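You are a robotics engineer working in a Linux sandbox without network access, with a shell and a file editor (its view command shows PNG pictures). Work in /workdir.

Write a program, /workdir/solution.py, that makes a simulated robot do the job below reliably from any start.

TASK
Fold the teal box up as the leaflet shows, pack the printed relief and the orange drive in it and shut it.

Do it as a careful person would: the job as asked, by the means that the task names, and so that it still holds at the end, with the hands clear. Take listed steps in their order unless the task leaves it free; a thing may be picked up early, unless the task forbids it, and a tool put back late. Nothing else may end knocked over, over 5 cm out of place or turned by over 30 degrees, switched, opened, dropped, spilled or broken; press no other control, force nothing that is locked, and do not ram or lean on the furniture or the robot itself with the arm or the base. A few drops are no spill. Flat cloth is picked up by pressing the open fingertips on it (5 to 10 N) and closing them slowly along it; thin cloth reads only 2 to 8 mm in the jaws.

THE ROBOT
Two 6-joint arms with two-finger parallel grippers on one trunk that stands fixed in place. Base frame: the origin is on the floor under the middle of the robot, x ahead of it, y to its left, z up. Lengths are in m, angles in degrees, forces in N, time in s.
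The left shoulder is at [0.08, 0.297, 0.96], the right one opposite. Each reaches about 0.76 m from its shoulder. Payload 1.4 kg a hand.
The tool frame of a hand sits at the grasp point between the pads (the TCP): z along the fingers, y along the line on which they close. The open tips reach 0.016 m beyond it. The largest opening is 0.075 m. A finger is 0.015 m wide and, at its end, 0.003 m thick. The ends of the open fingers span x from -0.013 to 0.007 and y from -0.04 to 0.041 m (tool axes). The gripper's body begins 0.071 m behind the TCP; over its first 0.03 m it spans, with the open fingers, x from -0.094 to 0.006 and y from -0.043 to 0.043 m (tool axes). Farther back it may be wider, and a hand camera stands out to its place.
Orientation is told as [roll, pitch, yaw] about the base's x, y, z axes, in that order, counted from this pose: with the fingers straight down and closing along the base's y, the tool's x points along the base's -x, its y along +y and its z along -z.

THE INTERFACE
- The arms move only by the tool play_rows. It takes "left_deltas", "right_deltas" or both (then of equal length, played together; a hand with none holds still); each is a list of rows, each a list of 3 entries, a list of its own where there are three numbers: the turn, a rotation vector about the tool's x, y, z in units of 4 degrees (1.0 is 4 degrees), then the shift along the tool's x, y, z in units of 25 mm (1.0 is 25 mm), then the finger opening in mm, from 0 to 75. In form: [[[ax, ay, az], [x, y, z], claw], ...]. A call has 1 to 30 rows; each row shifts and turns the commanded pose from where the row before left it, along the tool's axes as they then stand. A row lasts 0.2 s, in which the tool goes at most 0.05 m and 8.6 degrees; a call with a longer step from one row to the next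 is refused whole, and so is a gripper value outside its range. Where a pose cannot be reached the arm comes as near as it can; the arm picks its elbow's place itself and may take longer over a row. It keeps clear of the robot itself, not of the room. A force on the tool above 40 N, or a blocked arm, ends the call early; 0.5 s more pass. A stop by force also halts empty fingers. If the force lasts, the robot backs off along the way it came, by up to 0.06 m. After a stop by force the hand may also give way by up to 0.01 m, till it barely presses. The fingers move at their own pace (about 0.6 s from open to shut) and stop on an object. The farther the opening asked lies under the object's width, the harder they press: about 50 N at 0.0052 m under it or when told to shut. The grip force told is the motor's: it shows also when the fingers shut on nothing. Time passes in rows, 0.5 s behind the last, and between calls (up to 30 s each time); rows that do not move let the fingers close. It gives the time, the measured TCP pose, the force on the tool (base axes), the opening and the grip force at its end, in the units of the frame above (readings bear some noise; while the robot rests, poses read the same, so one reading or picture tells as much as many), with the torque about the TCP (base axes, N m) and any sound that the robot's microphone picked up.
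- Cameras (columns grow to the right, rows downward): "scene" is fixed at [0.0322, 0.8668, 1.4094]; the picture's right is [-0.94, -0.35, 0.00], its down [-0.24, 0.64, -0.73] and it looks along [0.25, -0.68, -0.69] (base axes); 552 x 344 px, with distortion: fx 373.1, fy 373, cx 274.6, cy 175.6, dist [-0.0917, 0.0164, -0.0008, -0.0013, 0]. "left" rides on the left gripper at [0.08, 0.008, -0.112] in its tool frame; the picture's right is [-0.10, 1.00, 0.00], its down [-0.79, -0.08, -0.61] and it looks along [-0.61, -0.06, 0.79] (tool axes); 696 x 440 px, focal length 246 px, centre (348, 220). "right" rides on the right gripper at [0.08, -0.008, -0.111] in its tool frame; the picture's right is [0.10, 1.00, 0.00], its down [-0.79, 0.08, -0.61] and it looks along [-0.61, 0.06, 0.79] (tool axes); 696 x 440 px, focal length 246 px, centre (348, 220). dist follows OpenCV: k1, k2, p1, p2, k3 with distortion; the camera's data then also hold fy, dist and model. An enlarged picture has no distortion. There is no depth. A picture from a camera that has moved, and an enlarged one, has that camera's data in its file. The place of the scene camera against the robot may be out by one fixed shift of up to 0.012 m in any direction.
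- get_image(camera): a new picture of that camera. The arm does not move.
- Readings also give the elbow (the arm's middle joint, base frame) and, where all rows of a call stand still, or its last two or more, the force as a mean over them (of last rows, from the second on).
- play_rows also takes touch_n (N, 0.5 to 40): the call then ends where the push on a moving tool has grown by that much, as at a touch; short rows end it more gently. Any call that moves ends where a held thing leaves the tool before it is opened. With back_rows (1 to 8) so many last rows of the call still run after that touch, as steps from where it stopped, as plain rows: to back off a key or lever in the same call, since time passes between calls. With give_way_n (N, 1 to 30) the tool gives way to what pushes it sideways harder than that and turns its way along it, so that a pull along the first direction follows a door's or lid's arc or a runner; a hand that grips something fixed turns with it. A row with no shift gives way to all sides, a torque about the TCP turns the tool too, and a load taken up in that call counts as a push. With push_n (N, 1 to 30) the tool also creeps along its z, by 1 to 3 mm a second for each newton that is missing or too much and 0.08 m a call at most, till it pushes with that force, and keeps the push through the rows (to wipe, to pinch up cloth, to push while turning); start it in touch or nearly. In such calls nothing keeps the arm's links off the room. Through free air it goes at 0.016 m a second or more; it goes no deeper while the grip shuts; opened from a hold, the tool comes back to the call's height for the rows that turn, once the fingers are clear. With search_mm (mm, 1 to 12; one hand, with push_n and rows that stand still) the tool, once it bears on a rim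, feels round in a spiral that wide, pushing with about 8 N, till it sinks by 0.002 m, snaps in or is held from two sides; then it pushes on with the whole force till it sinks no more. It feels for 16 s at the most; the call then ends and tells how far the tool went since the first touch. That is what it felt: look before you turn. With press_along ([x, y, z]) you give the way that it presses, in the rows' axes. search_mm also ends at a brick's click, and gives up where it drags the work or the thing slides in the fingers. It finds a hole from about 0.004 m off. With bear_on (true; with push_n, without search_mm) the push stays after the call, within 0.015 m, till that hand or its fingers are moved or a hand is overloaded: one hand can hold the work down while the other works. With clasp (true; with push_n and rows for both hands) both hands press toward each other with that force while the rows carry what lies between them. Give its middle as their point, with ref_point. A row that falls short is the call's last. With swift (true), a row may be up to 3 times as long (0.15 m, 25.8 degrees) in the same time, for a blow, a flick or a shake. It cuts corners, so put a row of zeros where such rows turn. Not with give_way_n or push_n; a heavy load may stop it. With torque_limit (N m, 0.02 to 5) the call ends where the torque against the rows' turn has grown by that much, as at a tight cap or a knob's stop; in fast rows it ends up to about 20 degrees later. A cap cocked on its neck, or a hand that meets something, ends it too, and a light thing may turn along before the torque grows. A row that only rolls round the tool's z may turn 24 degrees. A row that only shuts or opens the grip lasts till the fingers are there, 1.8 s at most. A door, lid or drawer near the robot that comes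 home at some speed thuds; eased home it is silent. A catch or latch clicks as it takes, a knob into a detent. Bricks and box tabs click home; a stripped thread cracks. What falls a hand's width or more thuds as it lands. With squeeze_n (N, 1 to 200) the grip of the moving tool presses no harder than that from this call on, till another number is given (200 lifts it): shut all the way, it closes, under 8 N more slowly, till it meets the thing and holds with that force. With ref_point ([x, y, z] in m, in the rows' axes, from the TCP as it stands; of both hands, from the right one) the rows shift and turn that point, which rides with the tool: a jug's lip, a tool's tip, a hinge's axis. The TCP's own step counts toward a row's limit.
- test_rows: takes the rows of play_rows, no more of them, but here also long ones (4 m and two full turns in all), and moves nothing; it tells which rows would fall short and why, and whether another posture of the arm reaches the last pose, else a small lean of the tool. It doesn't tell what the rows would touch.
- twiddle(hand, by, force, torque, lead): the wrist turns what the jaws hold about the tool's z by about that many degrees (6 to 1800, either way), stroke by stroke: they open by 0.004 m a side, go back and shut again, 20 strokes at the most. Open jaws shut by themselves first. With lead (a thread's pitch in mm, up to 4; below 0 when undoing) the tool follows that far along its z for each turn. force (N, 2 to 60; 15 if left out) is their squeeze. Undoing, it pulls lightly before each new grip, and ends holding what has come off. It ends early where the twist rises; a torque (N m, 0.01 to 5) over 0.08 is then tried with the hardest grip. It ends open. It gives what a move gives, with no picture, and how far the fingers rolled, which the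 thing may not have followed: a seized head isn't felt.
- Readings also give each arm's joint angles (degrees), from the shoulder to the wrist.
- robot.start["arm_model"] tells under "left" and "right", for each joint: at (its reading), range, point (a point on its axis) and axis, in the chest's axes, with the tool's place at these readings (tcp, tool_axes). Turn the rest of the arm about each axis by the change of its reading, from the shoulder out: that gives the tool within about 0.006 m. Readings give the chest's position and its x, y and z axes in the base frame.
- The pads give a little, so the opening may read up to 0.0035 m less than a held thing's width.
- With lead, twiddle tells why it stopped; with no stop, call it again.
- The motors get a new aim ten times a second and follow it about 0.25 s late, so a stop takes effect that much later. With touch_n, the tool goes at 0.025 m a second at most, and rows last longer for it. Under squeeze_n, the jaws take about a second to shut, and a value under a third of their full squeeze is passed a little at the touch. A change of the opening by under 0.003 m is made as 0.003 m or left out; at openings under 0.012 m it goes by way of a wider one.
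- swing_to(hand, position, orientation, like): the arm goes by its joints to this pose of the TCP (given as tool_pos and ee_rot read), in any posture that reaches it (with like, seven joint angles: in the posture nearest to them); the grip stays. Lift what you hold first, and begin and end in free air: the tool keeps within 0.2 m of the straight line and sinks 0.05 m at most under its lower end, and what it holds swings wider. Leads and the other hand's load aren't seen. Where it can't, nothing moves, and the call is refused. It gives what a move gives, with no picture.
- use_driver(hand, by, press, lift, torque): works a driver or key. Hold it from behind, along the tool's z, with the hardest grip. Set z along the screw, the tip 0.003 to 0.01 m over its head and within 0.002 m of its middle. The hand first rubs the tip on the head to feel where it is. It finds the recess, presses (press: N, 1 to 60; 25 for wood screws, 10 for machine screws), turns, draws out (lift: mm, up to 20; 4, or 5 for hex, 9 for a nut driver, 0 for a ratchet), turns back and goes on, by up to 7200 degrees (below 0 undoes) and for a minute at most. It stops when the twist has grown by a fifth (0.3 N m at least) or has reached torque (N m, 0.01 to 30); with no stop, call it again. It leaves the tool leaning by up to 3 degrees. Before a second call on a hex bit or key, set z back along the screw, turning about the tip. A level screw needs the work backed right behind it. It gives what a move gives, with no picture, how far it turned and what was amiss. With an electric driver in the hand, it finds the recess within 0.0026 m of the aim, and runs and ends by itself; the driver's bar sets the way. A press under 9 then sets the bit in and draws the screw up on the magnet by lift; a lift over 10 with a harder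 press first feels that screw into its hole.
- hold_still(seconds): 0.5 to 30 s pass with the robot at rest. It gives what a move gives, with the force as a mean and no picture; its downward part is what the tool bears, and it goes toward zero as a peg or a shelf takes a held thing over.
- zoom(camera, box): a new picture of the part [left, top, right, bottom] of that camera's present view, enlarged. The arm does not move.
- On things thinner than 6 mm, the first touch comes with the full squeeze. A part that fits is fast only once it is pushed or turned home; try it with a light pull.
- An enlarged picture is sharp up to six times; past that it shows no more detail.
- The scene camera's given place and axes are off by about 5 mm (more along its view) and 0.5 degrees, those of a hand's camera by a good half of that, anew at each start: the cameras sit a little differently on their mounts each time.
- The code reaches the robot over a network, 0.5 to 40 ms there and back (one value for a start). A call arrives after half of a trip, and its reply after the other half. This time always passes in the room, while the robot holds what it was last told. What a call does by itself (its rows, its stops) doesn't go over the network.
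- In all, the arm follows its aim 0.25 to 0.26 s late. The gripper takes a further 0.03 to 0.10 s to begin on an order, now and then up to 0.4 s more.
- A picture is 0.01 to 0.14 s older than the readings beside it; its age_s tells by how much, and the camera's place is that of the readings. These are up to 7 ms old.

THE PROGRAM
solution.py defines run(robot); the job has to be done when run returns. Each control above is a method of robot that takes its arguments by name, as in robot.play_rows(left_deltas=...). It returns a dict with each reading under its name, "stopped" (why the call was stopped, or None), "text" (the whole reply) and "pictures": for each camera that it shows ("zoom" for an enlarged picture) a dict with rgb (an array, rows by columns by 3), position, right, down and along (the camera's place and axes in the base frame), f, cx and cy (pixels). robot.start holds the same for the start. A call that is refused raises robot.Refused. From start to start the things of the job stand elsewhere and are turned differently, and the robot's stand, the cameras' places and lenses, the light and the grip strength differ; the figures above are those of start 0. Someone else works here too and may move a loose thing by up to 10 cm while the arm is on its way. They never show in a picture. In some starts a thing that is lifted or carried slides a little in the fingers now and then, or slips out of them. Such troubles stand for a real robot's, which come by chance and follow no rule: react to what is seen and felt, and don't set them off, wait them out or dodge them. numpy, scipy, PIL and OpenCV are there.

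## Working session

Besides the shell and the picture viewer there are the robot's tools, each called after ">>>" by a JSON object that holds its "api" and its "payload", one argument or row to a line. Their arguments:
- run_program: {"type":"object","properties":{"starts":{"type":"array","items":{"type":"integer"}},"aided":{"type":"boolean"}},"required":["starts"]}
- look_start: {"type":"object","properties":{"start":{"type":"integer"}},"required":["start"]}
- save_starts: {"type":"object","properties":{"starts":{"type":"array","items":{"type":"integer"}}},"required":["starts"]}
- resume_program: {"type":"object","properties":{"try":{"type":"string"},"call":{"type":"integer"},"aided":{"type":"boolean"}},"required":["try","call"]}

Start 0 reads:
clock: 0.0
left_tool_pos: [0.3508, 0.2481, 0.9512]
left_ee_rot: [0.5, 0.1, 0.0]
left_wrist_force: [-0.8, 0.1, 0.2]
left_torque: [-0.02, 0.02, 0.03]
left_finger_gap: 0.075
left_grip_force: 0.1
left_joint angles: [9.1, 15.0, 0.0, 94.1, 71.0, 90.4, 9.0]
left_elbow: [0.1468, 0.286, 1.215]
right_tool_pos: [0.3686, -0.4616, 0.9515]
right_ee_rot: [-0.9, -0.3, -0.1]
right_wrist_force: [-0.2, -0.1, 0.2]
right_torque: [0.02, 0.02, 0.0]
right_finger_gap: 0.075
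right_grip_force: 0.1
right_joint angles: [-24.4, 25.3, 0.0, 80.0, 74.0, 90.7, -24.2]
right_elbow: [0.1808, -0.3549, 1.199]
chest position: [-0.0002, -0.0001, 0.9603]
chest axes: [[1.0, 0.0004, 0.0], [-0.0004, 1.0, 0.0], [0.0, 0.0, 1.0]]
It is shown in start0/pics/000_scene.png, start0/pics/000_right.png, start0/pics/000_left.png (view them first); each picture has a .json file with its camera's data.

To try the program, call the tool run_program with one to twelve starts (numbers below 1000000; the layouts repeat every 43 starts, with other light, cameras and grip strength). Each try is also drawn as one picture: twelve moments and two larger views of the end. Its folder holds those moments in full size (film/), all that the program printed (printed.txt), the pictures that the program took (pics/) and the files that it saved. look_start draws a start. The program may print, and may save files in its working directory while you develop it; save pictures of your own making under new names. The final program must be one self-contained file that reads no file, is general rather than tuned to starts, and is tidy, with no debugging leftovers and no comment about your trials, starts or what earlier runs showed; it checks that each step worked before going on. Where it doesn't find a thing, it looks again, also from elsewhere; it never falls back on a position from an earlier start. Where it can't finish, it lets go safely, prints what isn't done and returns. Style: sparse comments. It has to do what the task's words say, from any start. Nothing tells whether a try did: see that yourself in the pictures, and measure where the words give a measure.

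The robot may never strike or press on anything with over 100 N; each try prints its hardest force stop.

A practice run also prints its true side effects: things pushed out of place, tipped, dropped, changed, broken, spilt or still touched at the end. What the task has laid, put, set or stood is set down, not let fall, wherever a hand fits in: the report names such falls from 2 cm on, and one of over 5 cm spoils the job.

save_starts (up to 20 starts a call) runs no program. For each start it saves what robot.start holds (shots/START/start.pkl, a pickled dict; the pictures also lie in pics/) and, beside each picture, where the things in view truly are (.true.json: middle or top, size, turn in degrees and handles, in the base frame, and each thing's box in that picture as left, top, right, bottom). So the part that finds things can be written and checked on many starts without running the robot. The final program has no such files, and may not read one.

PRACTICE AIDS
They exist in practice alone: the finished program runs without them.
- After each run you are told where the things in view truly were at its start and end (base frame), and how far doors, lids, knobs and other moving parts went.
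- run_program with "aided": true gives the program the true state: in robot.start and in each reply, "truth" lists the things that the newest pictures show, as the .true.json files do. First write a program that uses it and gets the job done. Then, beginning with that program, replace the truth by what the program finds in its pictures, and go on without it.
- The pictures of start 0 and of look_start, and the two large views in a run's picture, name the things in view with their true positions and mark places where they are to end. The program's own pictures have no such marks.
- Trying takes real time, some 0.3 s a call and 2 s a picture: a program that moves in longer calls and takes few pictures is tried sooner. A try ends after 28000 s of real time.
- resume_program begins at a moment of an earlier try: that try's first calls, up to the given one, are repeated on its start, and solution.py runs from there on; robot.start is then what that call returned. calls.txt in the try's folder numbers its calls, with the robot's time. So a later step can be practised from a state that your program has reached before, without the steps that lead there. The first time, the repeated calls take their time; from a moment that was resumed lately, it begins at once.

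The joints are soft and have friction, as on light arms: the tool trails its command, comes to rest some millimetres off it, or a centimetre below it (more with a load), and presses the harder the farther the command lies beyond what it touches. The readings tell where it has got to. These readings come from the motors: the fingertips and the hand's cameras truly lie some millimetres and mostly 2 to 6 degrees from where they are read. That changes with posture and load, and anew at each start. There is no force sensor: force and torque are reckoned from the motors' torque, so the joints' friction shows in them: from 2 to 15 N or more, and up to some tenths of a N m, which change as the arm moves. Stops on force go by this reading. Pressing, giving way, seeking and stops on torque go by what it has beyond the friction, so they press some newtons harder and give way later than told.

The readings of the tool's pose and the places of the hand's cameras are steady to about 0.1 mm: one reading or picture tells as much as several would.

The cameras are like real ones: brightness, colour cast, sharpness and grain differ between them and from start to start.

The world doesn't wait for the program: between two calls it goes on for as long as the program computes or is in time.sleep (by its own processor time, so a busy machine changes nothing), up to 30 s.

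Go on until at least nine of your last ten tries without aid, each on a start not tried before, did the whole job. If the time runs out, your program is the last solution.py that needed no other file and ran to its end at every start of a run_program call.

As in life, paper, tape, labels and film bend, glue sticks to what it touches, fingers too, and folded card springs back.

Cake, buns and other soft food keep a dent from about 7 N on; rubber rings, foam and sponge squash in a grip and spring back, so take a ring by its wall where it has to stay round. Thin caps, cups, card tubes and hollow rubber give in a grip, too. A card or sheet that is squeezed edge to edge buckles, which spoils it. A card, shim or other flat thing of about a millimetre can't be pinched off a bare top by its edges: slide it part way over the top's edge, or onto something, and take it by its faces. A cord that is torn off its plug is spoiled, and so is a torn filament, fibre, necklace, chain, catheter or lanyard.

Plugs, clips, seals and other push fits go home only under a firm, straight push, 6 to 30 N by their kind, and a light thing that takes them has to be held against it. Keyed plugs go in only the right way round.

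```bash
cd /workdir; ls -laR . | head -50; nproc; free -g; python3 -V; pip list 2>/dev/null | head -50
```

```text
.:
total 16
drwxr-xr-x  4 agent agent 4096 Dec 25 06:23 .
drwxr-xr-x 22 root  root  4096 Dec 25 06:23 ..
drwxr-xr-x  2 agent agent 4096 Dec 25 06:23 pics
drwxr-xr-x  3 agent agent 4096 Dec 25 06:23 start0

./pics:
total 8
drwxr-xr-x 2 agent agent 4096 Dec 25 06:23 .
drwxr-xr-x 4 agent agent 4096 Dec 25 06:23 ..

./start0:
total 12
drwxr-xr-x 3 agent agent 4096 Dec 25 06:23 .
drwxr-xr-x 4 agent agent 4096 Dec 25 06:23 ..
drwxr-xr-x 2 agent agent 4096 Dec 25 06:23 pics

./start0/pics:
total 1116
drwxr-xr-x 2 agent agent   4096 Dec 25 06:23 .
drwxr-xr-x 3 agent agent   4096 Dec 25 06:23 ..
-rw-r--r-- 1 agent agent    199 Jan  1  1970 000_left.json
-rw-r--r-- 1 agent agent 383038 Jan  1  1970 000_left.png
-rw-r--r-- 1 agent agent    200 Jan  1  1970 000_right.json
-rw-r--r-- 1 agent agent 454495 Jan  1  1970 000_right.png
-rw-r--r-- 1 agent agent    277 Jan  1  1970 000_scene.json
-rw-r--r-- 1 agent agent 282049 Jan  1  1970 000_scene.png
2
               total        used        free      shared  buff/cache   available
Mem:               3           0           3           0           0           3
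Swap:              0           0           0
Python 3.13.15
```

View /workdir/start0/pics/000_scene.png

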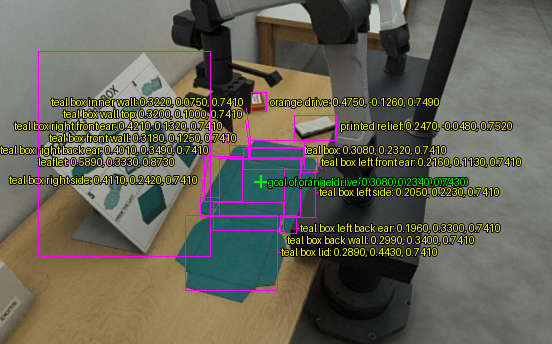

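View /workdir/start0/pics/000_right.png

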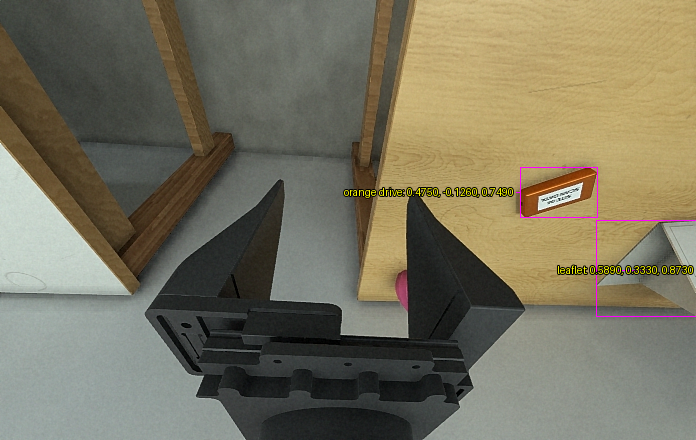

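View /workdir/start0/pics/000_left.png

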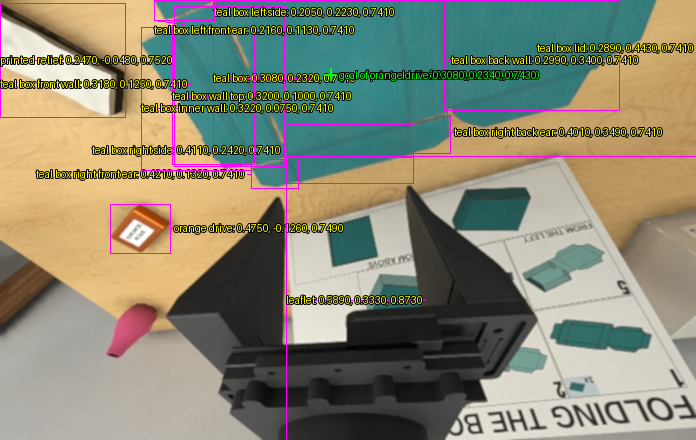

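>>> {"api": "save_starts", "payload": {
  "starts": [0,1,2,3,4,5,6,7,8,9,10,11,12,13,14,15,16,17,18,19]
}}

```text
shots/0: start.pkl, pics/000_scene.true.json, pics/000_right.true.json, pics/000_left.true.json
shots/1: start.pkl, pics/000_scene.true.json, pics/000_right.true.json, pics/000_left.true.json
shots/2: start.pkl, pics/000_scene.true.json, pics/000_right.true.json, pics/000_left.true.json
shots/3: start.pkl, pics/000_scene.true.json, pics/000_right.true.json, pics/000_left.true.json
shots/4: start.pkl, pics/000_scene.true.json, pics/000_right.true.json, pics/000_left.true.json
shots/5: start.pkl, pics/000_scene.true.json, pics/000_right.true.json, pics/000_left.true.json
shots/6: start.pkl, pics/000_scene.true.json, pics/000_right.true.json, pics/000_left.true.json
shots/7: start.pkl, pics/000_scene.true.json, pics/000_right.true.json, pics/000_left.true.json
shots/8: start.pkl, pics/000_scene.true.json, pics/000_right.true.json, pics/000_left.true.json
shots/9: start.pkl, pics/000_scene.true.json, pics/000_right.true.json, pics/000_left.true.json
shots/10: start.pkl, pics/000_scene.true.json, pics/000_right.true.json, pics/000_left.true.json
shots/11: start.pkl, pics/000_scene.true.json, pics/000_right.true.json, pics/000_left.true.json
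shots/12: start.pkl, pics/000_scene.true.json, pics/000_right.true.json, pics/000_left.true.json
shots/13: start.pkl, pics/000_scene.true.json, pics/000_right.true.json, pics/000_left.true.json
shots/14: start.pkl, pics/000_scene.true.json, pics/000_right.true.json, pics/000_left.true.json
shots/15: start.pkl, pics/000_scene.true.json, pics/000_right.true.json, pics/000_left.true.json
shots/16: start.pkl, pics/000_scene.true.json, pics/000_right.true.json, pics/000_left.true.json
shots/17: start.pkl, pics/000_scene.true.json, pics/000_right.true.json, pics/000_left.true.json
shots/18: start.pkl, pics/000_scene.true.json, pics/000_right.true.json, pics/000_left.true.json
shots/19: start.pkl, pics/000_scene.true.json, pics/000_right.true.json, pics/000_left.true.json
```

```bash
cd /workdir; cat start0/pics/*.json; python3 -c "
import numpy, scipy, cv2, PIL; print(numpy.__version__, scipy.__version__, cv2.__version__, PIL.__version__)"; python3 -c "import matplotlib; print(matplotlib.__version__)"; python3 -c "import mujoco"
```

```text
{"position": [0.2696, 0.2555, 1.0622], "right": [0.0987, 0.9951, 0.0076], "down": [0.7875, -0.0828, 0.6108], "along": [0.6084, -0.0542, -0.7917], "f": 245.9, "cx": 348.0, "cy": 220.0, "age_s": 0.039}{"position": [0.2889, -0.4657, 1.0616], "right": [-0.0944, 0.9954, -0.0165], "down": [0.7832, 0.0843, 0.6161], "along": [0.6147, 0.0452, -0.7875], "f": 245.9, "cx": 348.0, "cy": 220.0, "age_s": 0.049}{"position": [0.0322, 0.8668, 1.4094], "right": [-0.9373, -0.3485, 0.0], "down": [-0.2396, 0.6446, -0.726], "along": [0.253, -0.6805, -0.6877], "f": 373.1, "cx": 274.6, "cy": 175.6, "fy": 373.0, "dist": [-0.0917, 0.0164, -0.0008, -0.0013, 0], "model": "radial", "age_s": 0.092}2.3.5 1.16.1 4.12.0 12.3.0Traceback (most recent call last):
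  File "<string>", line 1, in <module>
    import matplotlib; print(matplotlib.__version__)
    ^^^^^^^^^^^^^^^^^
ModuleNotFoundError: No module named 'matplotlib'
```

```bash
cd /workdir; cat shots/0/pics/000_scene.true.json; echo; python3 -c "
import pickle
s=pickle.load(open('shots/0/start.pkl','rb'))
for k,v in s.items():
    if k=='pictures':
        for c,p in v.items(): print(c,{a:(b.shape if a=='rgb' else b) for a,b in p.items()})
    else: print(k,':',v)
"; ls shots/0/pics
```

```text
{"time_s": 0.0, "things": [{"name": "teal box", "centre": [0.308, 0.232, 0.741], "size": [0.163, 0.173, 0.003], "yaw": 5.0, "tilt": 0, "foot_top_z": [0.74, 0.743], "box": [219, 158, 300, 216]}, {"name": "printed relief", "centre": [0.247, -0.048, 0.752], "size": [0.118, 0.052, 0.024], "yaw": -134.0, "tilt": 0, "foot_top_z": [0.74, 0.764], "box": [294, 115, 336, 140]}, {"name": "teal box inside", "top": [0.308, 0.234, 0.743], "size": [0.136, 0.136], "yaw": 5.0}, {"name": "orange drive", "centre": [0.475, -0.126, 0.749], "size": [0.095, 0.052, 0.018], "yaw": -61.0, "tilt": 0, "foot_top_z": [0.74, 0.758], "box": [251, 92, 266, 111]}, {"name": "teal box right side", "centre": [0.411, 0.242, 0.741], "moves": "turns", "axis": [0.09, -1.0, 0.0], "pivot": [0.389, 0.24, 0.741], "now": 0.0, "shut_open": [90.0, 0.0], "box": [204, 156, 242, 201]}, {"name": "teal box back wall", "centre": [0.299, 0.34, 0.741], "moves": "turns", "axis": [1.0, 0.09, 0.0], "pivot": [0.301, 0.319, 0.741], "now": -0.0, "shut_open": [90.0, 0.0], "box": [213, 202, 283, 230]}, {"name": "teal box right back ear", "centre": [0.401, 0.349, 0.741], "handles": [[0.395, 0.366, 0.741]], "moves": "turns", "axis": [1.0, 0.09, 0.0], "pivot": [0.404, 0.325, 0.741], "now": 0.0, "shut_open": [90.0, 0.0], "box": [200, 197, 219, 216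]}, {"name": "teal box front wall", "centre": [0.318, 0.125, 0.741], "moves": "turns", "axis": [-1.0, -0.09, 0.0], "pivot": [0.316, 0.146, 0.741], "now": -0.0, "shut_open": [90.0, 0.0], "box": [243, 148, 304, 169]}, {"name": "teal box right front ear", "centre": [0.421, 0.132, 0.741], "handles": [[0.418, 0.111, 0.741]], "moves": "turns", "axis": [-1.0, -0.09, 0.0], "pivot": [0.419, 0.159, 0.741], "now": -0.0, "shut_open": [90.0, 0.0], "box": [229, 145, 248, 159]}, {"name": "teal box left side", "centre": [0.205, 0.223, 0.741], "moves": "turns", "axis": [-0.09, 1.0, 0.0], "pivot": [0.227, 0.225, 0.741], "now": 0.0, "shut_open": [90.0, 0.0], "box": [284, 169, 315, 217]}, {"name": "teal box wall top", "centre": [0.32, 0.1, 0.741], "moves": "turns", "axis": [-1.0, -0.09, 0.0], "pivot": [0.32, 0.103, 0.741], "now": 0.0, "shut_open": [90.0, 0.0], "box": [249, 147, 303, 159]}, {"name": "teal box inner wall", "centre": [0.322, 0.075, 0.741], "handles": [[0.323, 0.062, 0.741]], "moves": "turns", "axis": [-1.0, -0.09, 0.0], "pivot": [0.32, 0.097, 0.741], "now": 0.0, "shut_open": [90.0, 0.0], "box": [250, 140, 304, 157]}, {"name": "teal box left back ear", "centre": [0.196, 0.33, 0.741], "handles": [[0.203, 0.349, 0.741]], "moves": "turns", "axis": [1.0, 0.09, 0.0], "pivot": [0.197, 0.306, 0.741], "now": 0.0, "shut_open": [90.0, 0.0], "box": [280, 215, 296, 233]}, {"name": "leaflet", "centre": [0.589, 0.333, 0.873], "size": [0.42, 0.193, 0.265], "yaw": -81.0, "tilt": 0, "foot_top_z": [0.74, 1.005], "box": [38, 51, 210, 256]}, {"name": "teal box left front ear", "centre": [0.216, 0.113, 0.741], "handles": [[0.226, 0.093, 0.741]], "moves": "turns", "axis": [-1.0, -0.09, 0.0], "pivot": [0.212, 0.14, 0.741], "now": -0.0, "shut_open": [90.0, 0.0], "box": [301, 157, 317, 172]}, {"name":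 "teal box lid", "centre": [0.289, 0.443, 0.741], "moves": "turns", "axis": [1.0, 0.09, 0.0], "pivot": [0.297, 0.362, 0.741], "now": 0.0, "shut_open": [90.0, 0.0], "box": [185, 215, 277, 290]}]}
stopped : None
text : clock: 0.0
left_tool_pos: [0.3508, 0.2481, 0.9512]
left_ee_rot: [0.5, 0.1, 0.0]
left_wrist_force: [-0.8, 0.1, 0.2]
left_torque: [-0.02, 0.02, 0.03]
left_finger_gap: 0.075
left_grip_force: 0.1
left_joint angles: [9.1, 15.0, 0.0, 94.1, 71.0, 90.4, 9.0]
left_elbow: [0.1468, 0.286, 1.215]
right_tool_pos: [0.3686, -0.4616, 0.9515]
right_ee_rot: [-0.9, -0.3, -0.1]
right_wrist_force: [-0.2, -0.1, 0.2]
right_torque: [0.02, 0.02, 0.0]
right_finger_gap: 0.075
right_grip_force: 0.1
right_joint angles: [-24.4, 25.3, 0.0, 80.0, 74.0, 90.7, -24.2]
right_elbow: [0.1808, -0.3549, 1.199]
chest position: [-0.0002, -0.0001, 0.9603]
chest axes: [[1.0, 0.0004, 0.0], [-0.0004, 1.0, 0.0], [0.0, 0.0, 1.0]]
clock : 0.0
left_tool_pos : [0.3508, 0.2481, 0.9512]
left_ee_rot : [0.5, 0.1, 0.0]
left_wrist_force : [-0.8, 0.1, 0.2]
left_torque : [-0.02, 0.02, 0.03]
left_finger_gap : 0.075
left_grip_force : 0.1
left_joint angles : [9.1, 15.0, 0.0, 94.1, 71.0, 90.4, 9.0]
left_elbow : [0.1468, 0.286, 1.215]
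right_tool_pos : [0.3686, -0.4616, 0.9515]
right_ee_rot : [-0.9, -0.3, -0.1]
right_wrist_force : [-0.2, -0.1, 0.2]
right_torque : [0.02, 0.02, 0.0]
right_finger_gap : 0.075
right_grip_force : 0.1
right_joint angles : [-24.4, 25.3, 0.0, 80.0, 74.0, 90.7, -24.2]
right_elbow : [0.1808, -0.3549, 1.199]
chest position : [-0.0002, -0.0001, 0.9603]
chest axes : [[1.0, 0.0004, 0.0], [-0.0004, 1.0, 0.0], [0.0, 0.0, 1.0]]
scene {'position': array([0.0322, 0.8668, 1.4094]), 'right': array([-0.9373, -0.3485,  0.    ]), 'down': array([-0.2396,  0.6446, -0.726 ]), 'along': array([ 0.253 , -0.6805, -0.6877]), 'f': 373.1, 'cx': 274.6, 'cy': 175.6, 'fy': 373.0, 'dist': array([-0.0917,  0.0164, -0.0008, -0.0013,  0.    ]), 'model': 'radial', 'age_s': 0.092, 'rgb': (344, 552, 3)}
right {'position': array([ 0.2889, -0.4657,  1.0616]), 'right': array([-0.0944,  0.9954, -0.0165]), 'down': array([0.7832, 0.0843, 0.6161]), 'along': array([ 0.6147,  0.0452, -0.7875]), 'f': 245.9, 'cx': 348.0, 'cy': 220.0, 'age_s': 0.049, 'rgb': (440, 696, 3)}
left {'position': array([0.2696, 0.2555, 1.0622]), 'right': array([0.0987, 0.9951, 0.0076]), 'down': array([ 0.7875, -0.0828,  0.6108]), 'along': array([ 0.6084, -0.0542, -0.7917]), 'f': 245.9, 'cx': 348.0, 'cy': 220.0, 'age_s': 0.039, 'rgb': (440, 696, 3)}
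arm_model : {'left': {'at': [9.08, 15.03, 0.0, 94.09, 71.03, 90.45, 9.04], 'range': [[-148.0, 173.0], [-88.0, 118.0], [0.0, 0.0], [2.0, 175.0], [-88.0, 88.0], [2.0, 178.0], [-118.0, 118.0]], 'point': [[0.06, 0.3, -0.0409], [0.0797, 0.2968, 0.0], [0.0797, 0.2968, 0.0], [0.1474, 0.286, 0.255], [0.3953, 0.2464, 0.2314], [0.4342, 0.2402, 0.1573], [0.3951, 0.2467, 0.1221]], 'axis': [[0.0, 0.0, -1.0], [0.1577, 0.9875, 0.0], [0.0, 0.0, 0.0], [0.1577, 0.9875, 0.0], [0.1577, 0.9875, 0.0], [0.9875, -0.1577, -0.0027], [0.0014, -0.0081, 1.0]], 'slides': [False, False, False, False, False, False, False], 'tcp': [0.3509, 0.2478, -0.0088], 'tool_axes': [[-1.0, 0.0007, 0.0014], [0.0007, 1.0, 0.0081], [-0.0014, 0.0081, -1.0]]}, 'right': {'at': [-24.36, 25.29, 0.0, 79.99, 74.04, 90.66, -24.22], 'range': [[-148.0, 173.0], [-88.0, 118.0], [0.0, 0.0], [2.0, 175.0], [-88.0, 88.0], [2.0, 178.0], [-118.0, 118.0]], 'point': [[0.06, -0.3, -0.0409], [0.0782, -0.3082, 0.0], [0.0782, -0.3082, 0.0], [0.181, -0.3548, 0.2387], [0.4107, -0.4588, 0.232], [0.4474, -0.4755, 0.1585], [0.4117, -0.4597, 0.1227]], 'axis': [[0.0, 0.0, 1.0], [0.4125, 0.9109, 0.0], [0.0, 0.0, 0.0], [0.4125, 0.9109, 0.0], [0.4125, 0.9109, 0.0], [-0.9109, 0.4125, -0.0119], [0.006, -0.0154, -0.9999]], 'slides': [False, False, False, False, False, False, False], 'tcp': [0.3685, -0.4616, -0.0085], 'tool_axes': [[-1.0, 0.0025, -0.0061], [0.0026, 0.9999, -0.0154], [0.006, -0.0154, -0.9999]]}}
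000_left.json
000_left.png
000_left.true.json
000_right.json
000_right.png
000_right.true.json
000_scene.json
000_scene.png
000_scene.true.json
```

```bash
cd /workdir; mkdir -p v; python3 -c "
import pickle, numpy as np, cv2
for part in range(2):
    ims=[]
    for i in range(part*10,part*10+10):
        s=pickle.load(open(f'shots/{i}/start.pkl','rb'))
        im=s['pictures']['scene']['rgb'][:,:,::-1].copy()
        cv2.putText(im,str(i),(5,25),0,0.8,(0,255,255),2)
        ims.append(im)
    ims+= [ims[0]*0]*2
    cv2.imwrite(f'v/m{part}.png',np.vstack([np.hstack(ims[j*3:j*3+3]) for j in range(4)]))
"
```

```text
(no output)
```

View /workdir/v/m0.png

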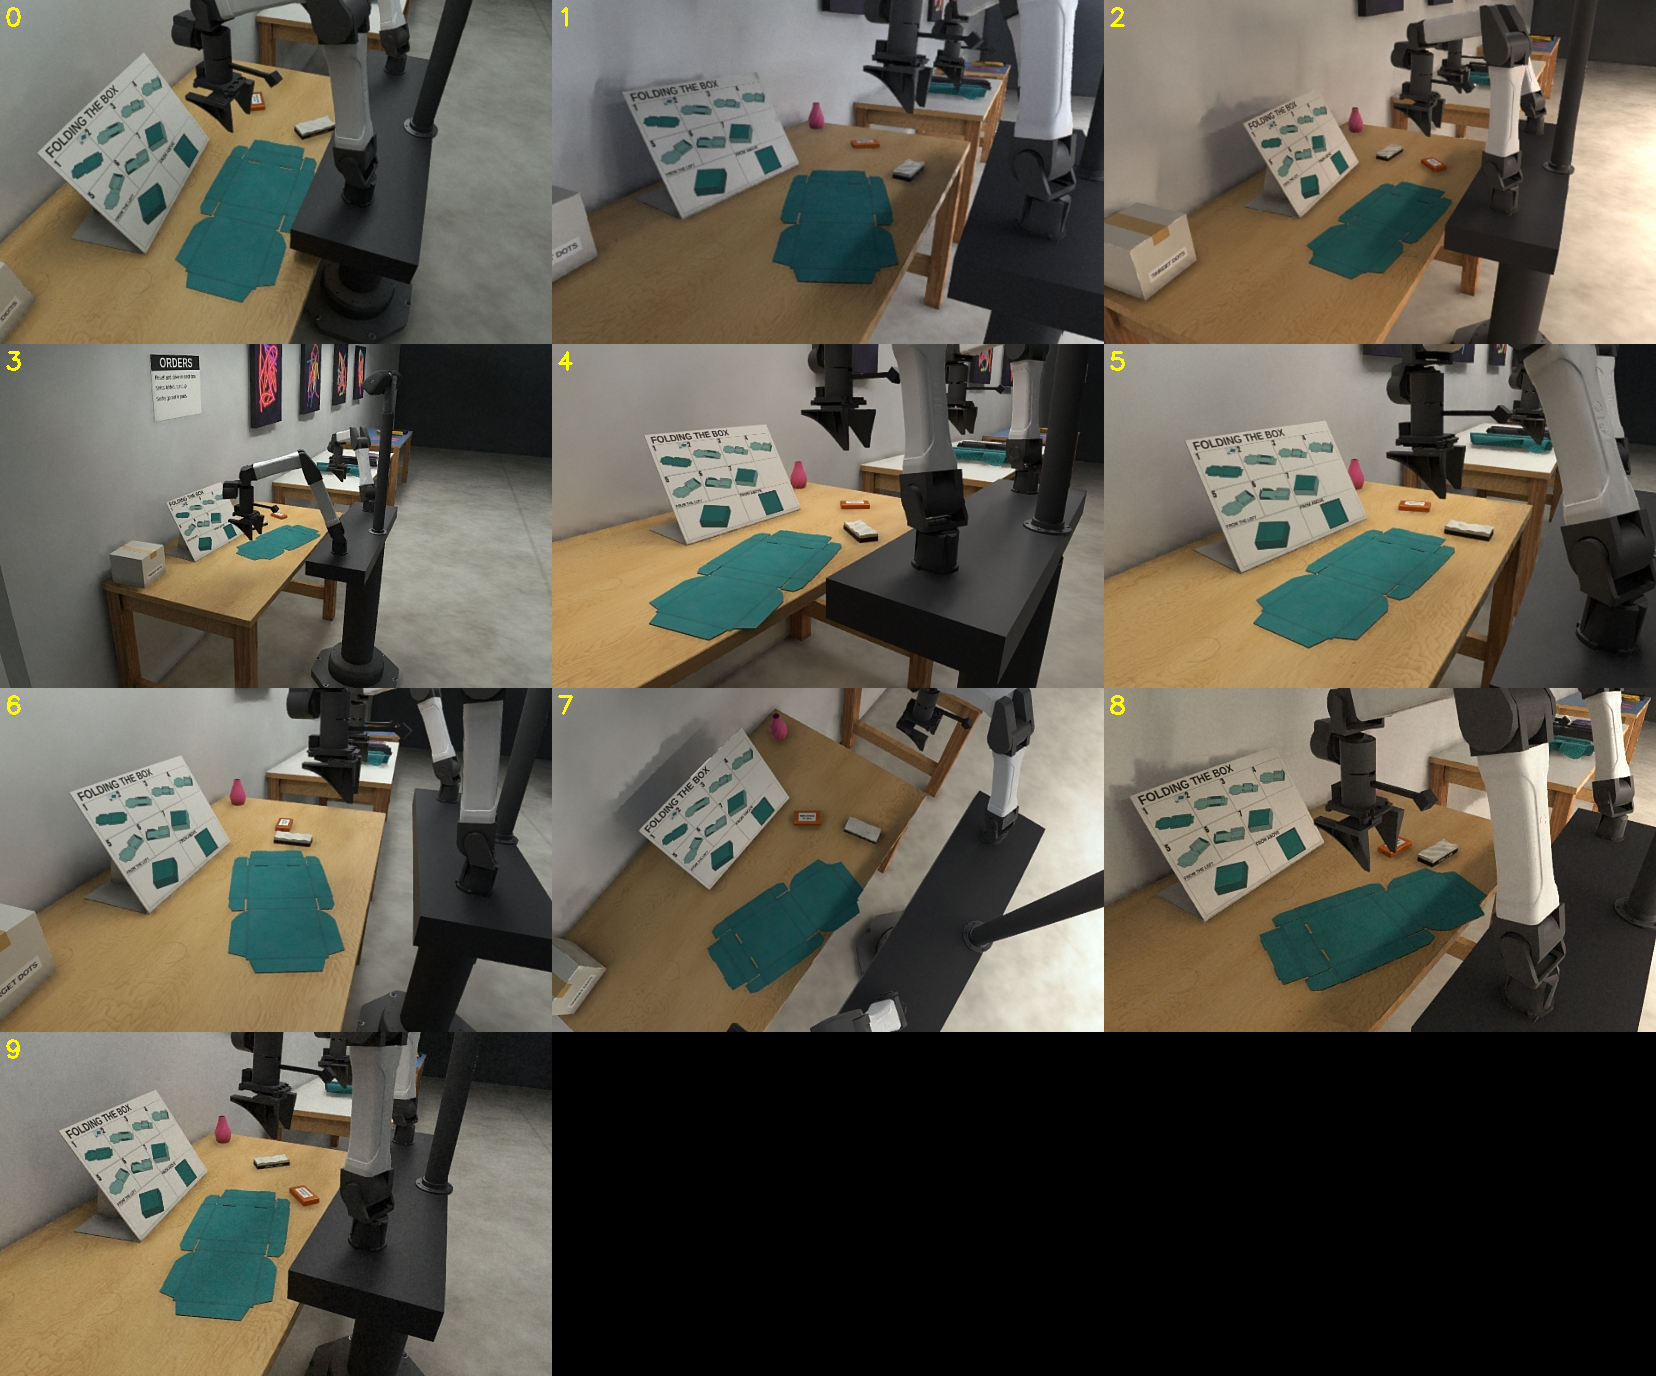

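View /workdir/v/m1.png

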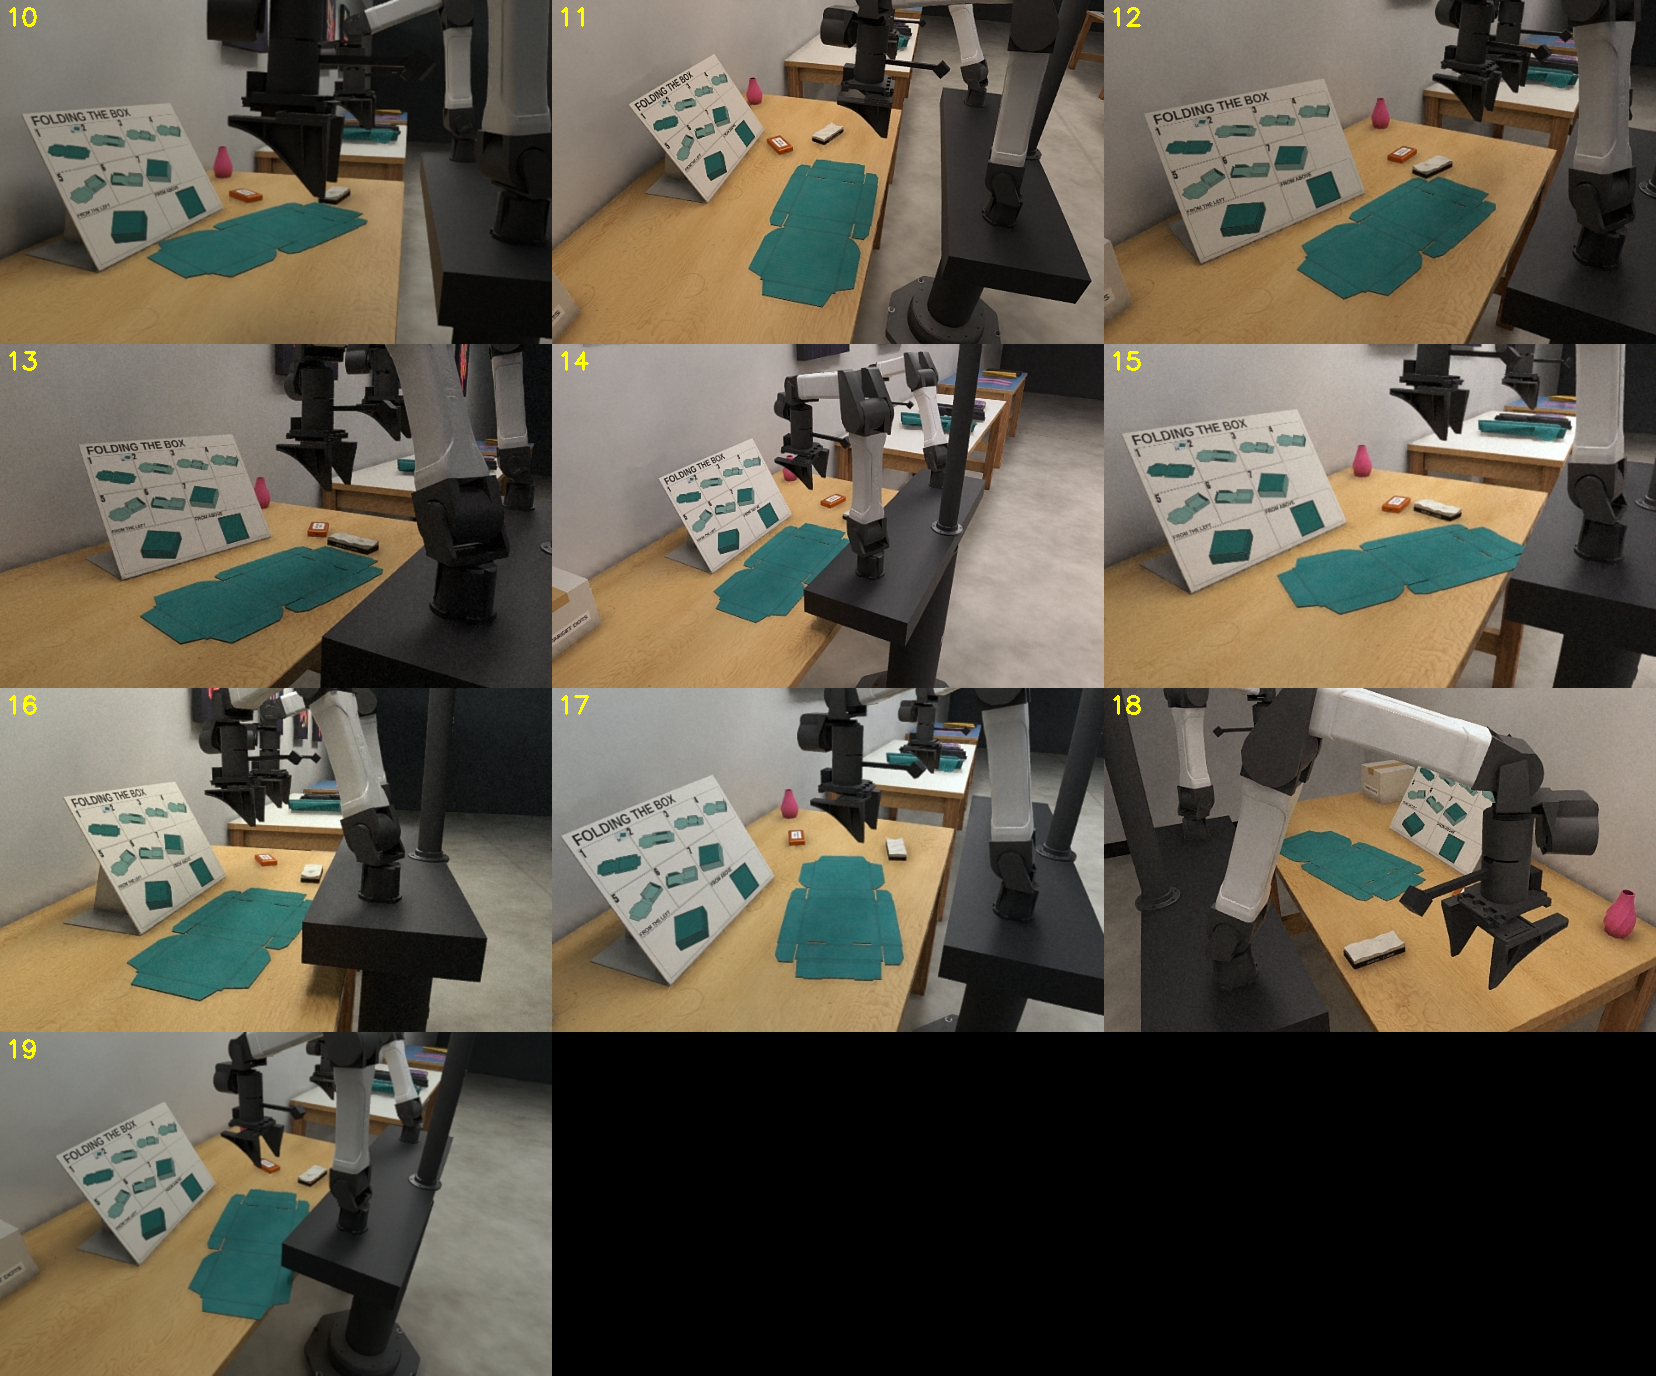

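>>> {"api": "save_starts", "payload": {
  "starts": [20,21,22,23,24,25,26,27,28,29,30,31]
}}

```text
shots/20: start.pkl, pics/000_scene.true.json, pics/000_right.true.json, pics/000_left.true.json
shots/21: start.pkl, pics/000_scene.true.json, pics/000_right.true.json, pics/000_left.true.json
shots/22: start.pkl, pics/000_scene.true.json, pics/000_right.true.json, pics/000_left.true.json
shots/23: start.pkl, pics/000_scene.true.json, pics/000_right.true.json, pics/000_left.true.json
shots/24: start.pkl, pics/000_scene.true.json, pics/000_right.true.json, pics/000_left.true.json
shots/25: start.pkl, pics/000_scene.true.json, pics/000_right.true.json, pics/000_left.true.json
shots/26: start.pkl, pics/000_scene.true.json, pics/000_right.true.json, pics/000_left.true.json
shots/27: start.pkl, pics/000_scene.true.json, pics/000_right.true.json, pics/000_left.true.json
shots/28: start.pkl, pics/000_scene.true.json, pics/000_right.true.json, pics/000_left.true.json
shots/29: start.pkl, pics/000_scene.true.json, pics/000_right.true.json, pics/000_left.true.json
shots/30: start.pkl, pics/000_scene.true.json, pics/000_right.true.json, pics/000_left.true.json
shots/31: start.pkl, pics/000_scene.true.json, pics/000_right.true.json, pics/000_left.true.json
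```

```bash
cd /workdir; cat > tab.py <<'E'
import json,pickle,numpy as np,glob,sys
for i in range(43):
    try: s=pickle.load(open(f'shots/{i}/start.pkl','rb'))
    except: continue
    T={}
    for c in ('scene','left','right'):
        for t in json.load(open(f'shots/{i}/pics/000_{c}.true.json'))['things']: T[t['name']]=t
    def f(n):
        t=T.get(n)
        return f"{t['centre']} {t['size']} {t['yaw']}" if t else None
    b=T['teal box'];l=T.get('teal box lid')
    d=np.array(l['centre'])-b['centre']
    print(i,'box',b['centre'],b['size'][:2],'liddir %.0f'%np.degrees(np.arctan2(d[1],d[0])),'| rel',f('printed relief'),'| drv',f('orange drive'),'| lf',T['leaflet']['centre'][:2],T['leaflet']['yaw'])
    ex=set(T)-{'teal box','printed relief','orange drive','leaflet'}
    ex={e for e in ex if not e.startswith('teal box')}
    if ex: print(ex)
E
python3 tab.py
cat > solution.py <<'E'
import numpy as np
def run(robot):
    s=robot.start
    print(s.get('truth'))
    for box in ([30,50,215,256],[40,90,130,200],[100,50,200,160],[90,140,215,256]):
        robot.zoom(camera='scene',box=box)
    robot.zoom(camera='left',box=[400,150,696,440])
E
```

```text
0 box [0.308, 0.232, 0.741] [0.163, 0.173] liddir 95 | rel [0.247, -0.048, 0.752] [0.118, 0.052, 0.024] -134.0 | drv [0.475, -0.126, 0.749] [0.095, 0.052, 0.018] -61.0 | lf [0.589, 0.333] -81.0Traceback (most recent call last):
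  File "/workdir/tab.py", line 13, in <module>
    print(i,'box',b['centre'],b['size'][:2],'liddir %.0f'%np.degrees(np.arctan2(d[1],d[0])),'| rel',f('printed relief'),'| drv',f('orange drive'),'| lf',T['leaflet']['centre'][:2],T['leaflet']['yaw'])
                                                                                                                                                         ~^^^^^^^^^^^
KeyError: 'leaflet'
```

```bash
cd /workdir; sed -i "s/T\['leaflet'\]\['centre'\]\[:2\],T\['leaflet'\]\['yaw'\]/f('leaflet')/" tab.py; python3 tab.py | sed 's/0\.\([0-9]\)/.\1/g'
```

```text
0 box [.308, .232, .741] [.163, .173] liddir 95 | rel [.247, -.048, .752] [.118, .052, .024] -134.0 | drv [.475, -.126, .749] [.095, .052, .018] -61.0 | lf [.589, .333, .873] [.42, .193, .265] -81.0
1 box [.481, .116, .741] [.163, .173] liddir 115 | rel [.371, -.123, .752] [.118, .052, .024] -95.0 | drv [.58, -.307, .749] [.095, .052, .018] 36.0 | lf None
2 box [.364, .227, .741] [.163, .173] liddir 85 | rel [.555, -.152, .752] [.118, .052, .024] 83.0 | drv [.368, -.116, .749] [.095, .052, .018] -39.0 | lf None
3 box [.422, -.04, .741] [.163, .173] liddir 73 | rel [.638, -.118, .752] [.118, .052, .024] -108.0 | drv [.589, -.315, .749] [.095, .052, .018] -23.0 | lf None
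4 box [.47, .23, .741] [.163, .173] liddir 107 | rel [.402, -.025, .752] [.118, .052, .024] -34.0 | drv [.564, -.242, .749] [.095, .052, .018] 4.0 | lf None
5 box [.492, .023, .741] [.163, .173] liddir 87 | rel [.367, -.213, .752] [.118, .052, .024] 2.0 | drv [.572, -.335, .749] [.095, .052, .018] 17.0 | lf None
6 box [.485, .207, .741] [.163, .173] liddir 112 | rel [.522, -.043, .752] [.118, .052, .024] 5.0 | drv [.59, -.161, .749] [.095, .052, .018] 99.0 | lf NoneTraceback (most recent call last):
  File "/workdir/tab.py", line 12, in <module>
    d=np.array(l['centre'])-b['centre']
               ~^^^^^^^^^^
TypeError: 'NoneType' object is not subscriptable
```

```bash
cd /workdir; cat > tab.py <<'E'
import json,pickle,numpy as np,glob,sys
for i in range(43):
    try: s=pickle.load(open(f'shots/{i}/start.pkl','rb'))
    except: continue
    T={}
    for c in ('scene','left','right'):
        for t in json.load(open(f'shots/{i}/pics/000_{c}.true.json'))['things']: T[t['name']]=t
    def f(n):
        t=T.get(n)
        return f"{t['centre'][:2]} {t['yaw']}" if t else None
    b=T['teal box']
    d=np.array(T['teal box back wall']['centre'])-b['centre'] if 'teal box back wall' in T else [0,0]
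    print(i,'box',b['centre'],b['size'][:2],b['yaw'],'liddir %.0f'%np.degrees(np.arctan2(d[1],d[0])),'| rel',f('printed relief'),'| drv',f('orange drive'),'| lf',f('leaflet'), 'L',s['left_tool_pos'],'R',s['right_tool_pos'])
    ex=set(T)-{'teal box','printed relief','orange drive','leaflet'}
    ex={e for e in ex if not e.startswith('teal box')}
    if ex: print(ex)
    for k in T: 
        allk=globals().setdefault('A',{}); allk[k]=allk.get(k,0)+1
print(A)
E
python3 tab.py | sed 's/0\.\([0-9]\)/.\1/g'
```

```text
0 box [.308, .232, .741] [.163, .173] 5.0 liddir 95 | rel [.247, -.048] -134.0 | drv [.475, -.126] -61.0 | lf [.589, .333] -81.0 L [.3508, .2481, .9512] R [.3686, -.4616, .9515]
1 box [.481, .116, .741] [.163, .173] 25.0 liddir 115 | rel [.371, -.123] -95.0 | drv [.58, -.307] 36.0 | lf None L [.2997, .149, .9963] R [.3207, -.5372, .9525]
2 box [.364, .227, .741] [.163, .173] -5.0 liddir 84 | rel [.555, -.152] 83.0 | drv [.368, -.116] -39.0 | lf None L [.2824, .1771, .9911] R [.3667, -.4653, .9514]
3 box [.422, -.04, .741] [.163, .173] -17.0 liddir 0 | rel [.638, -.118] -108.0 | drv [.589, -.315] -23.0 | lf None L [.3687, .4618, .9521] R [.2728, -.5775, .9527]
4 box [.47, .23, .741] [.163, .173] 17.0 liddir 107 | rel [.402, -.025] -34.0 | drv [.564, -.242] 4.0 | lf None L [.2984, .1486, 1.0116] R [.276, -.4403, 1.0008]
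5 box [.492, .023, .741] [.163, .173] -3.0 liddir 87 | rel [.367, -.213] 2.0 | drv [.572, -.335] 17.0 | lf None L [.3257, .0754, .9509] R [.2622, -.5862, .9516]
6 box [.485, .207, .741] [.163, .173] 22.0 liddir 112 | rel [.522, -.043] 5.0 | drv [.59, -.161] 99.0 | lf None L [.3183, .2359, 1.0018] R [.3612, -.4797, .9513]
7 box [.464, .326, .741] [.163, .173] 161.0 liddir 0 | rel [.418, -.137] -17.0 | drv [.6, -.067] 35.0 | lf None L [.2456, .5974, .9541] R [.3858, -.4342, .9481]
8 box [.437, .235, .741] [.163, .173] 157.0 liddir -112 | rel [.442, -.136] -97.0 | drv [.559, -.097] 84.0 | lf None L [.3604, .2349, .9517] R [.3541, -.4912, .9513]
9 box [.396, .174, .741] [.163, .173] 18.0 liddir 108 | rel [.477, -.208] -137.0 | drv [.292, -.022] -43.0 | lf None L [.2882, .1691, 1.0055] R [.2832, -.4311, 1.0044]
10 box [.447, -.016, .741] [.163, .173] -27.0 liddir 63 | rel [.389, -.267] 79.0 | drv [.628, -.201] -34.0 | lf None L [.2924, .4172, .9513] R [.3001, -.2565, .9524]
11 box [.446, .188, .741] [.163, .173] 3.0 liddir 92 | rel [.534, -.144] -11.0 | drv [.668, -.03] 137.0 | lf None L [.3138, .2396, 1.0042] R [.3605, -.4829, .951]
12 box [.417, .125, .741] [.163, .173] -1.0 liddir 80 | rel [.492, -.099] 74.0 | drv [.608, -.139] -93.0 | lf None L [.3083, .1215, 1.0019] R [.2977, -.1517, 1.0018]
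13 box [.419, .055, .741] [.163, .173] -1.0 liddir 80 | rel [.403, -.168] 171.0 | drv [.538, -.239] 114.0 | lf None L [.3264, .0766, .9503] R [.3159, -.237, 1.0172]
14 box [.354, .146, .741] [.163, .173] 3.0 liddir 93 | rel [.278, -.127] 162.0 | drv [.431, -.222] -103.0 | lf None L [.2866, .1678, 1.0016] R [.3398, -.509, .9514]
15 box [.347, .17, .741] [.163, .173] -35.0 liddir 55 | rel [.441, -.057] 164.0 | drv [.557, -.054] 96.0 | lf None L [.3215, .2283, 1.0096] R [.2834, -.4355, 1.0016]
16 box [.327, .151, .741] [.163, .173] -6.0 liddir 84 | rel [.245, -.175] 93.0 | drv [.416, -.299] -59.0 | lf [.585, .092] -93.0 L [.3217, .0925, .9511] R [.3366, -.2056, .9506]
17 box [.386, .273, .741] [.163, .173] -161.0 liddir -71 | rel [.354, -.123] -72.0 | drv [.677, -.1] -61.0 | lf None L [.3404, .2453, .9513] R [.2968, -.4046, .95]
18 box [.468, .146, .741] [.163, .173] 19.0 liddir 108 | rel [.338, -.216] 2.0 | drv [.648, -.136] -53.0 | lf None L [.2568, .4719, .9752] R [.3352, -.5148, .9528]
19 box [.321, .257, .741] [.163, .173] 21.0 liddir 111 | rel [.315, -.06] 85.0 | drv [.493, -.045] -18.0 | lf None L [.2984, .2607, .9515] R [.3903, -.4163, .9453]
20 box [.424, .122, .741] [.163, .173] 11.0 liddir 101 | rel [.537, -.167] -105.0 | drv [.697, -.128] -67.0 | lf None L [.3185, .1029, .9508] R [.2593, -.4695, .9922]
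21 box [.471, .231, .741] [.163, .173] -19.0 liddir 71 | rel [.433, -.122] 103.0 | drv [.342, .006] 94.0 | lf None L [.3255, .2257, .9518] R [.3256, -.0754, .9515]
22 box [.404, .191, .741] [.163, .173] 1.0 liddir 91 | rel [.465, -.17] 74.0 | drv [.562, -.044] 153.0 | lf None L [.3285, .2125, .95] R [.358, -.4781, .9496]
23 box [.327, .09, .741] [.163, .173] -14.0 liddir 76 | rel [.517, -.281] 133.0 | drv [.383, -.344] -137.0 | lf None L [.3213, .094, .9534] R [.2295, -.4998, .9996]
24 box [.565, .22, .741] [.163, .173] 43.0 liddir 133 | rel [.424, -.19] 96.0 | drv [.553, -.088] 99.0 | lf None L [.3796, .2176, .9513] R [.2842, -.4336, .9505]
25 box [.472, .271, .741] [.163, .173] -1.0 liddir 89 | rel [.372, -.043] 31.0 | drv [.472, -.186] 22.0 | lf None L [.2311, .4951, 1.0226] R [.2864, -.4266, .9499]
26 box [.438, .189, .741] [.163, .173] -11.0 liddir 79 | rel [.408, -.118] 48.0 | drv [.6, -.124] -16.0 | lf None L [.3101, .125, .9516] R [.2724, -.447, 1.0075]
27 box [.441, .176, .741] [.163, .173] -27.0 liddir 63 | rel [.406, -.178] -94.0 | drv [.532, -.125] -14.0 | lf None L [.2444, .4837, .9836] R [.3496, -.4976, .9504]
28 box [.321, .196, .741] [.163, .173] -1.0 liddir 89 | rel [.505, -.111] -97.0 | drv [.392, -.052] -122.0 | lf None L [.322, .2663, .9513] R [.273, -.0222, .9506]
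29 box [.439, .098, .741] [.163, .173] 1.0 liddir 101 | rel [.344, -.226] -15.0 | drv [.579, -.236] -55.0 | lf None L [.3629, .1623, .9519] R [.2506, -.4782, .9854]
30 box [.46, .065, .741] [.163, .173] -7.0 liddir 83 | rel [.402, -.216] 104.0 | drv [.54, -.227] 104.0 | lf None L [.2614, .0845, 1.0011] R [.2443, -.483, .9784]
31 box [.399, .151, .741] [.163, .173] -5.0 liddir 85 | rel [.294, -.24] -32.0 | drv [.418, -.16] 93.0 | lf None L [.3138, .1111, .9518] R [.2665, -.4556, .9964]
{'teal box': 32, 'printed relief': 32, 'teal box inside': 32, 'orange drive': 32, 'teal box right side': 28, 'teal box back wall': 30, 'teal box right back ear': 28, 'teal box front wall': 28, 'teal box right front ear': 21, 'teal box left side': 30, 'teal box wall top': 28, 'teal box inner wall': 24, 'teal box left back ear': 31, 'leaflet': 2, 'teal box left front ear': 29, 'teal box lid': 31, 'teal box left lid wing': 27, 'teal box lid flap': 10, 'teal box right lid wing': 11}
```

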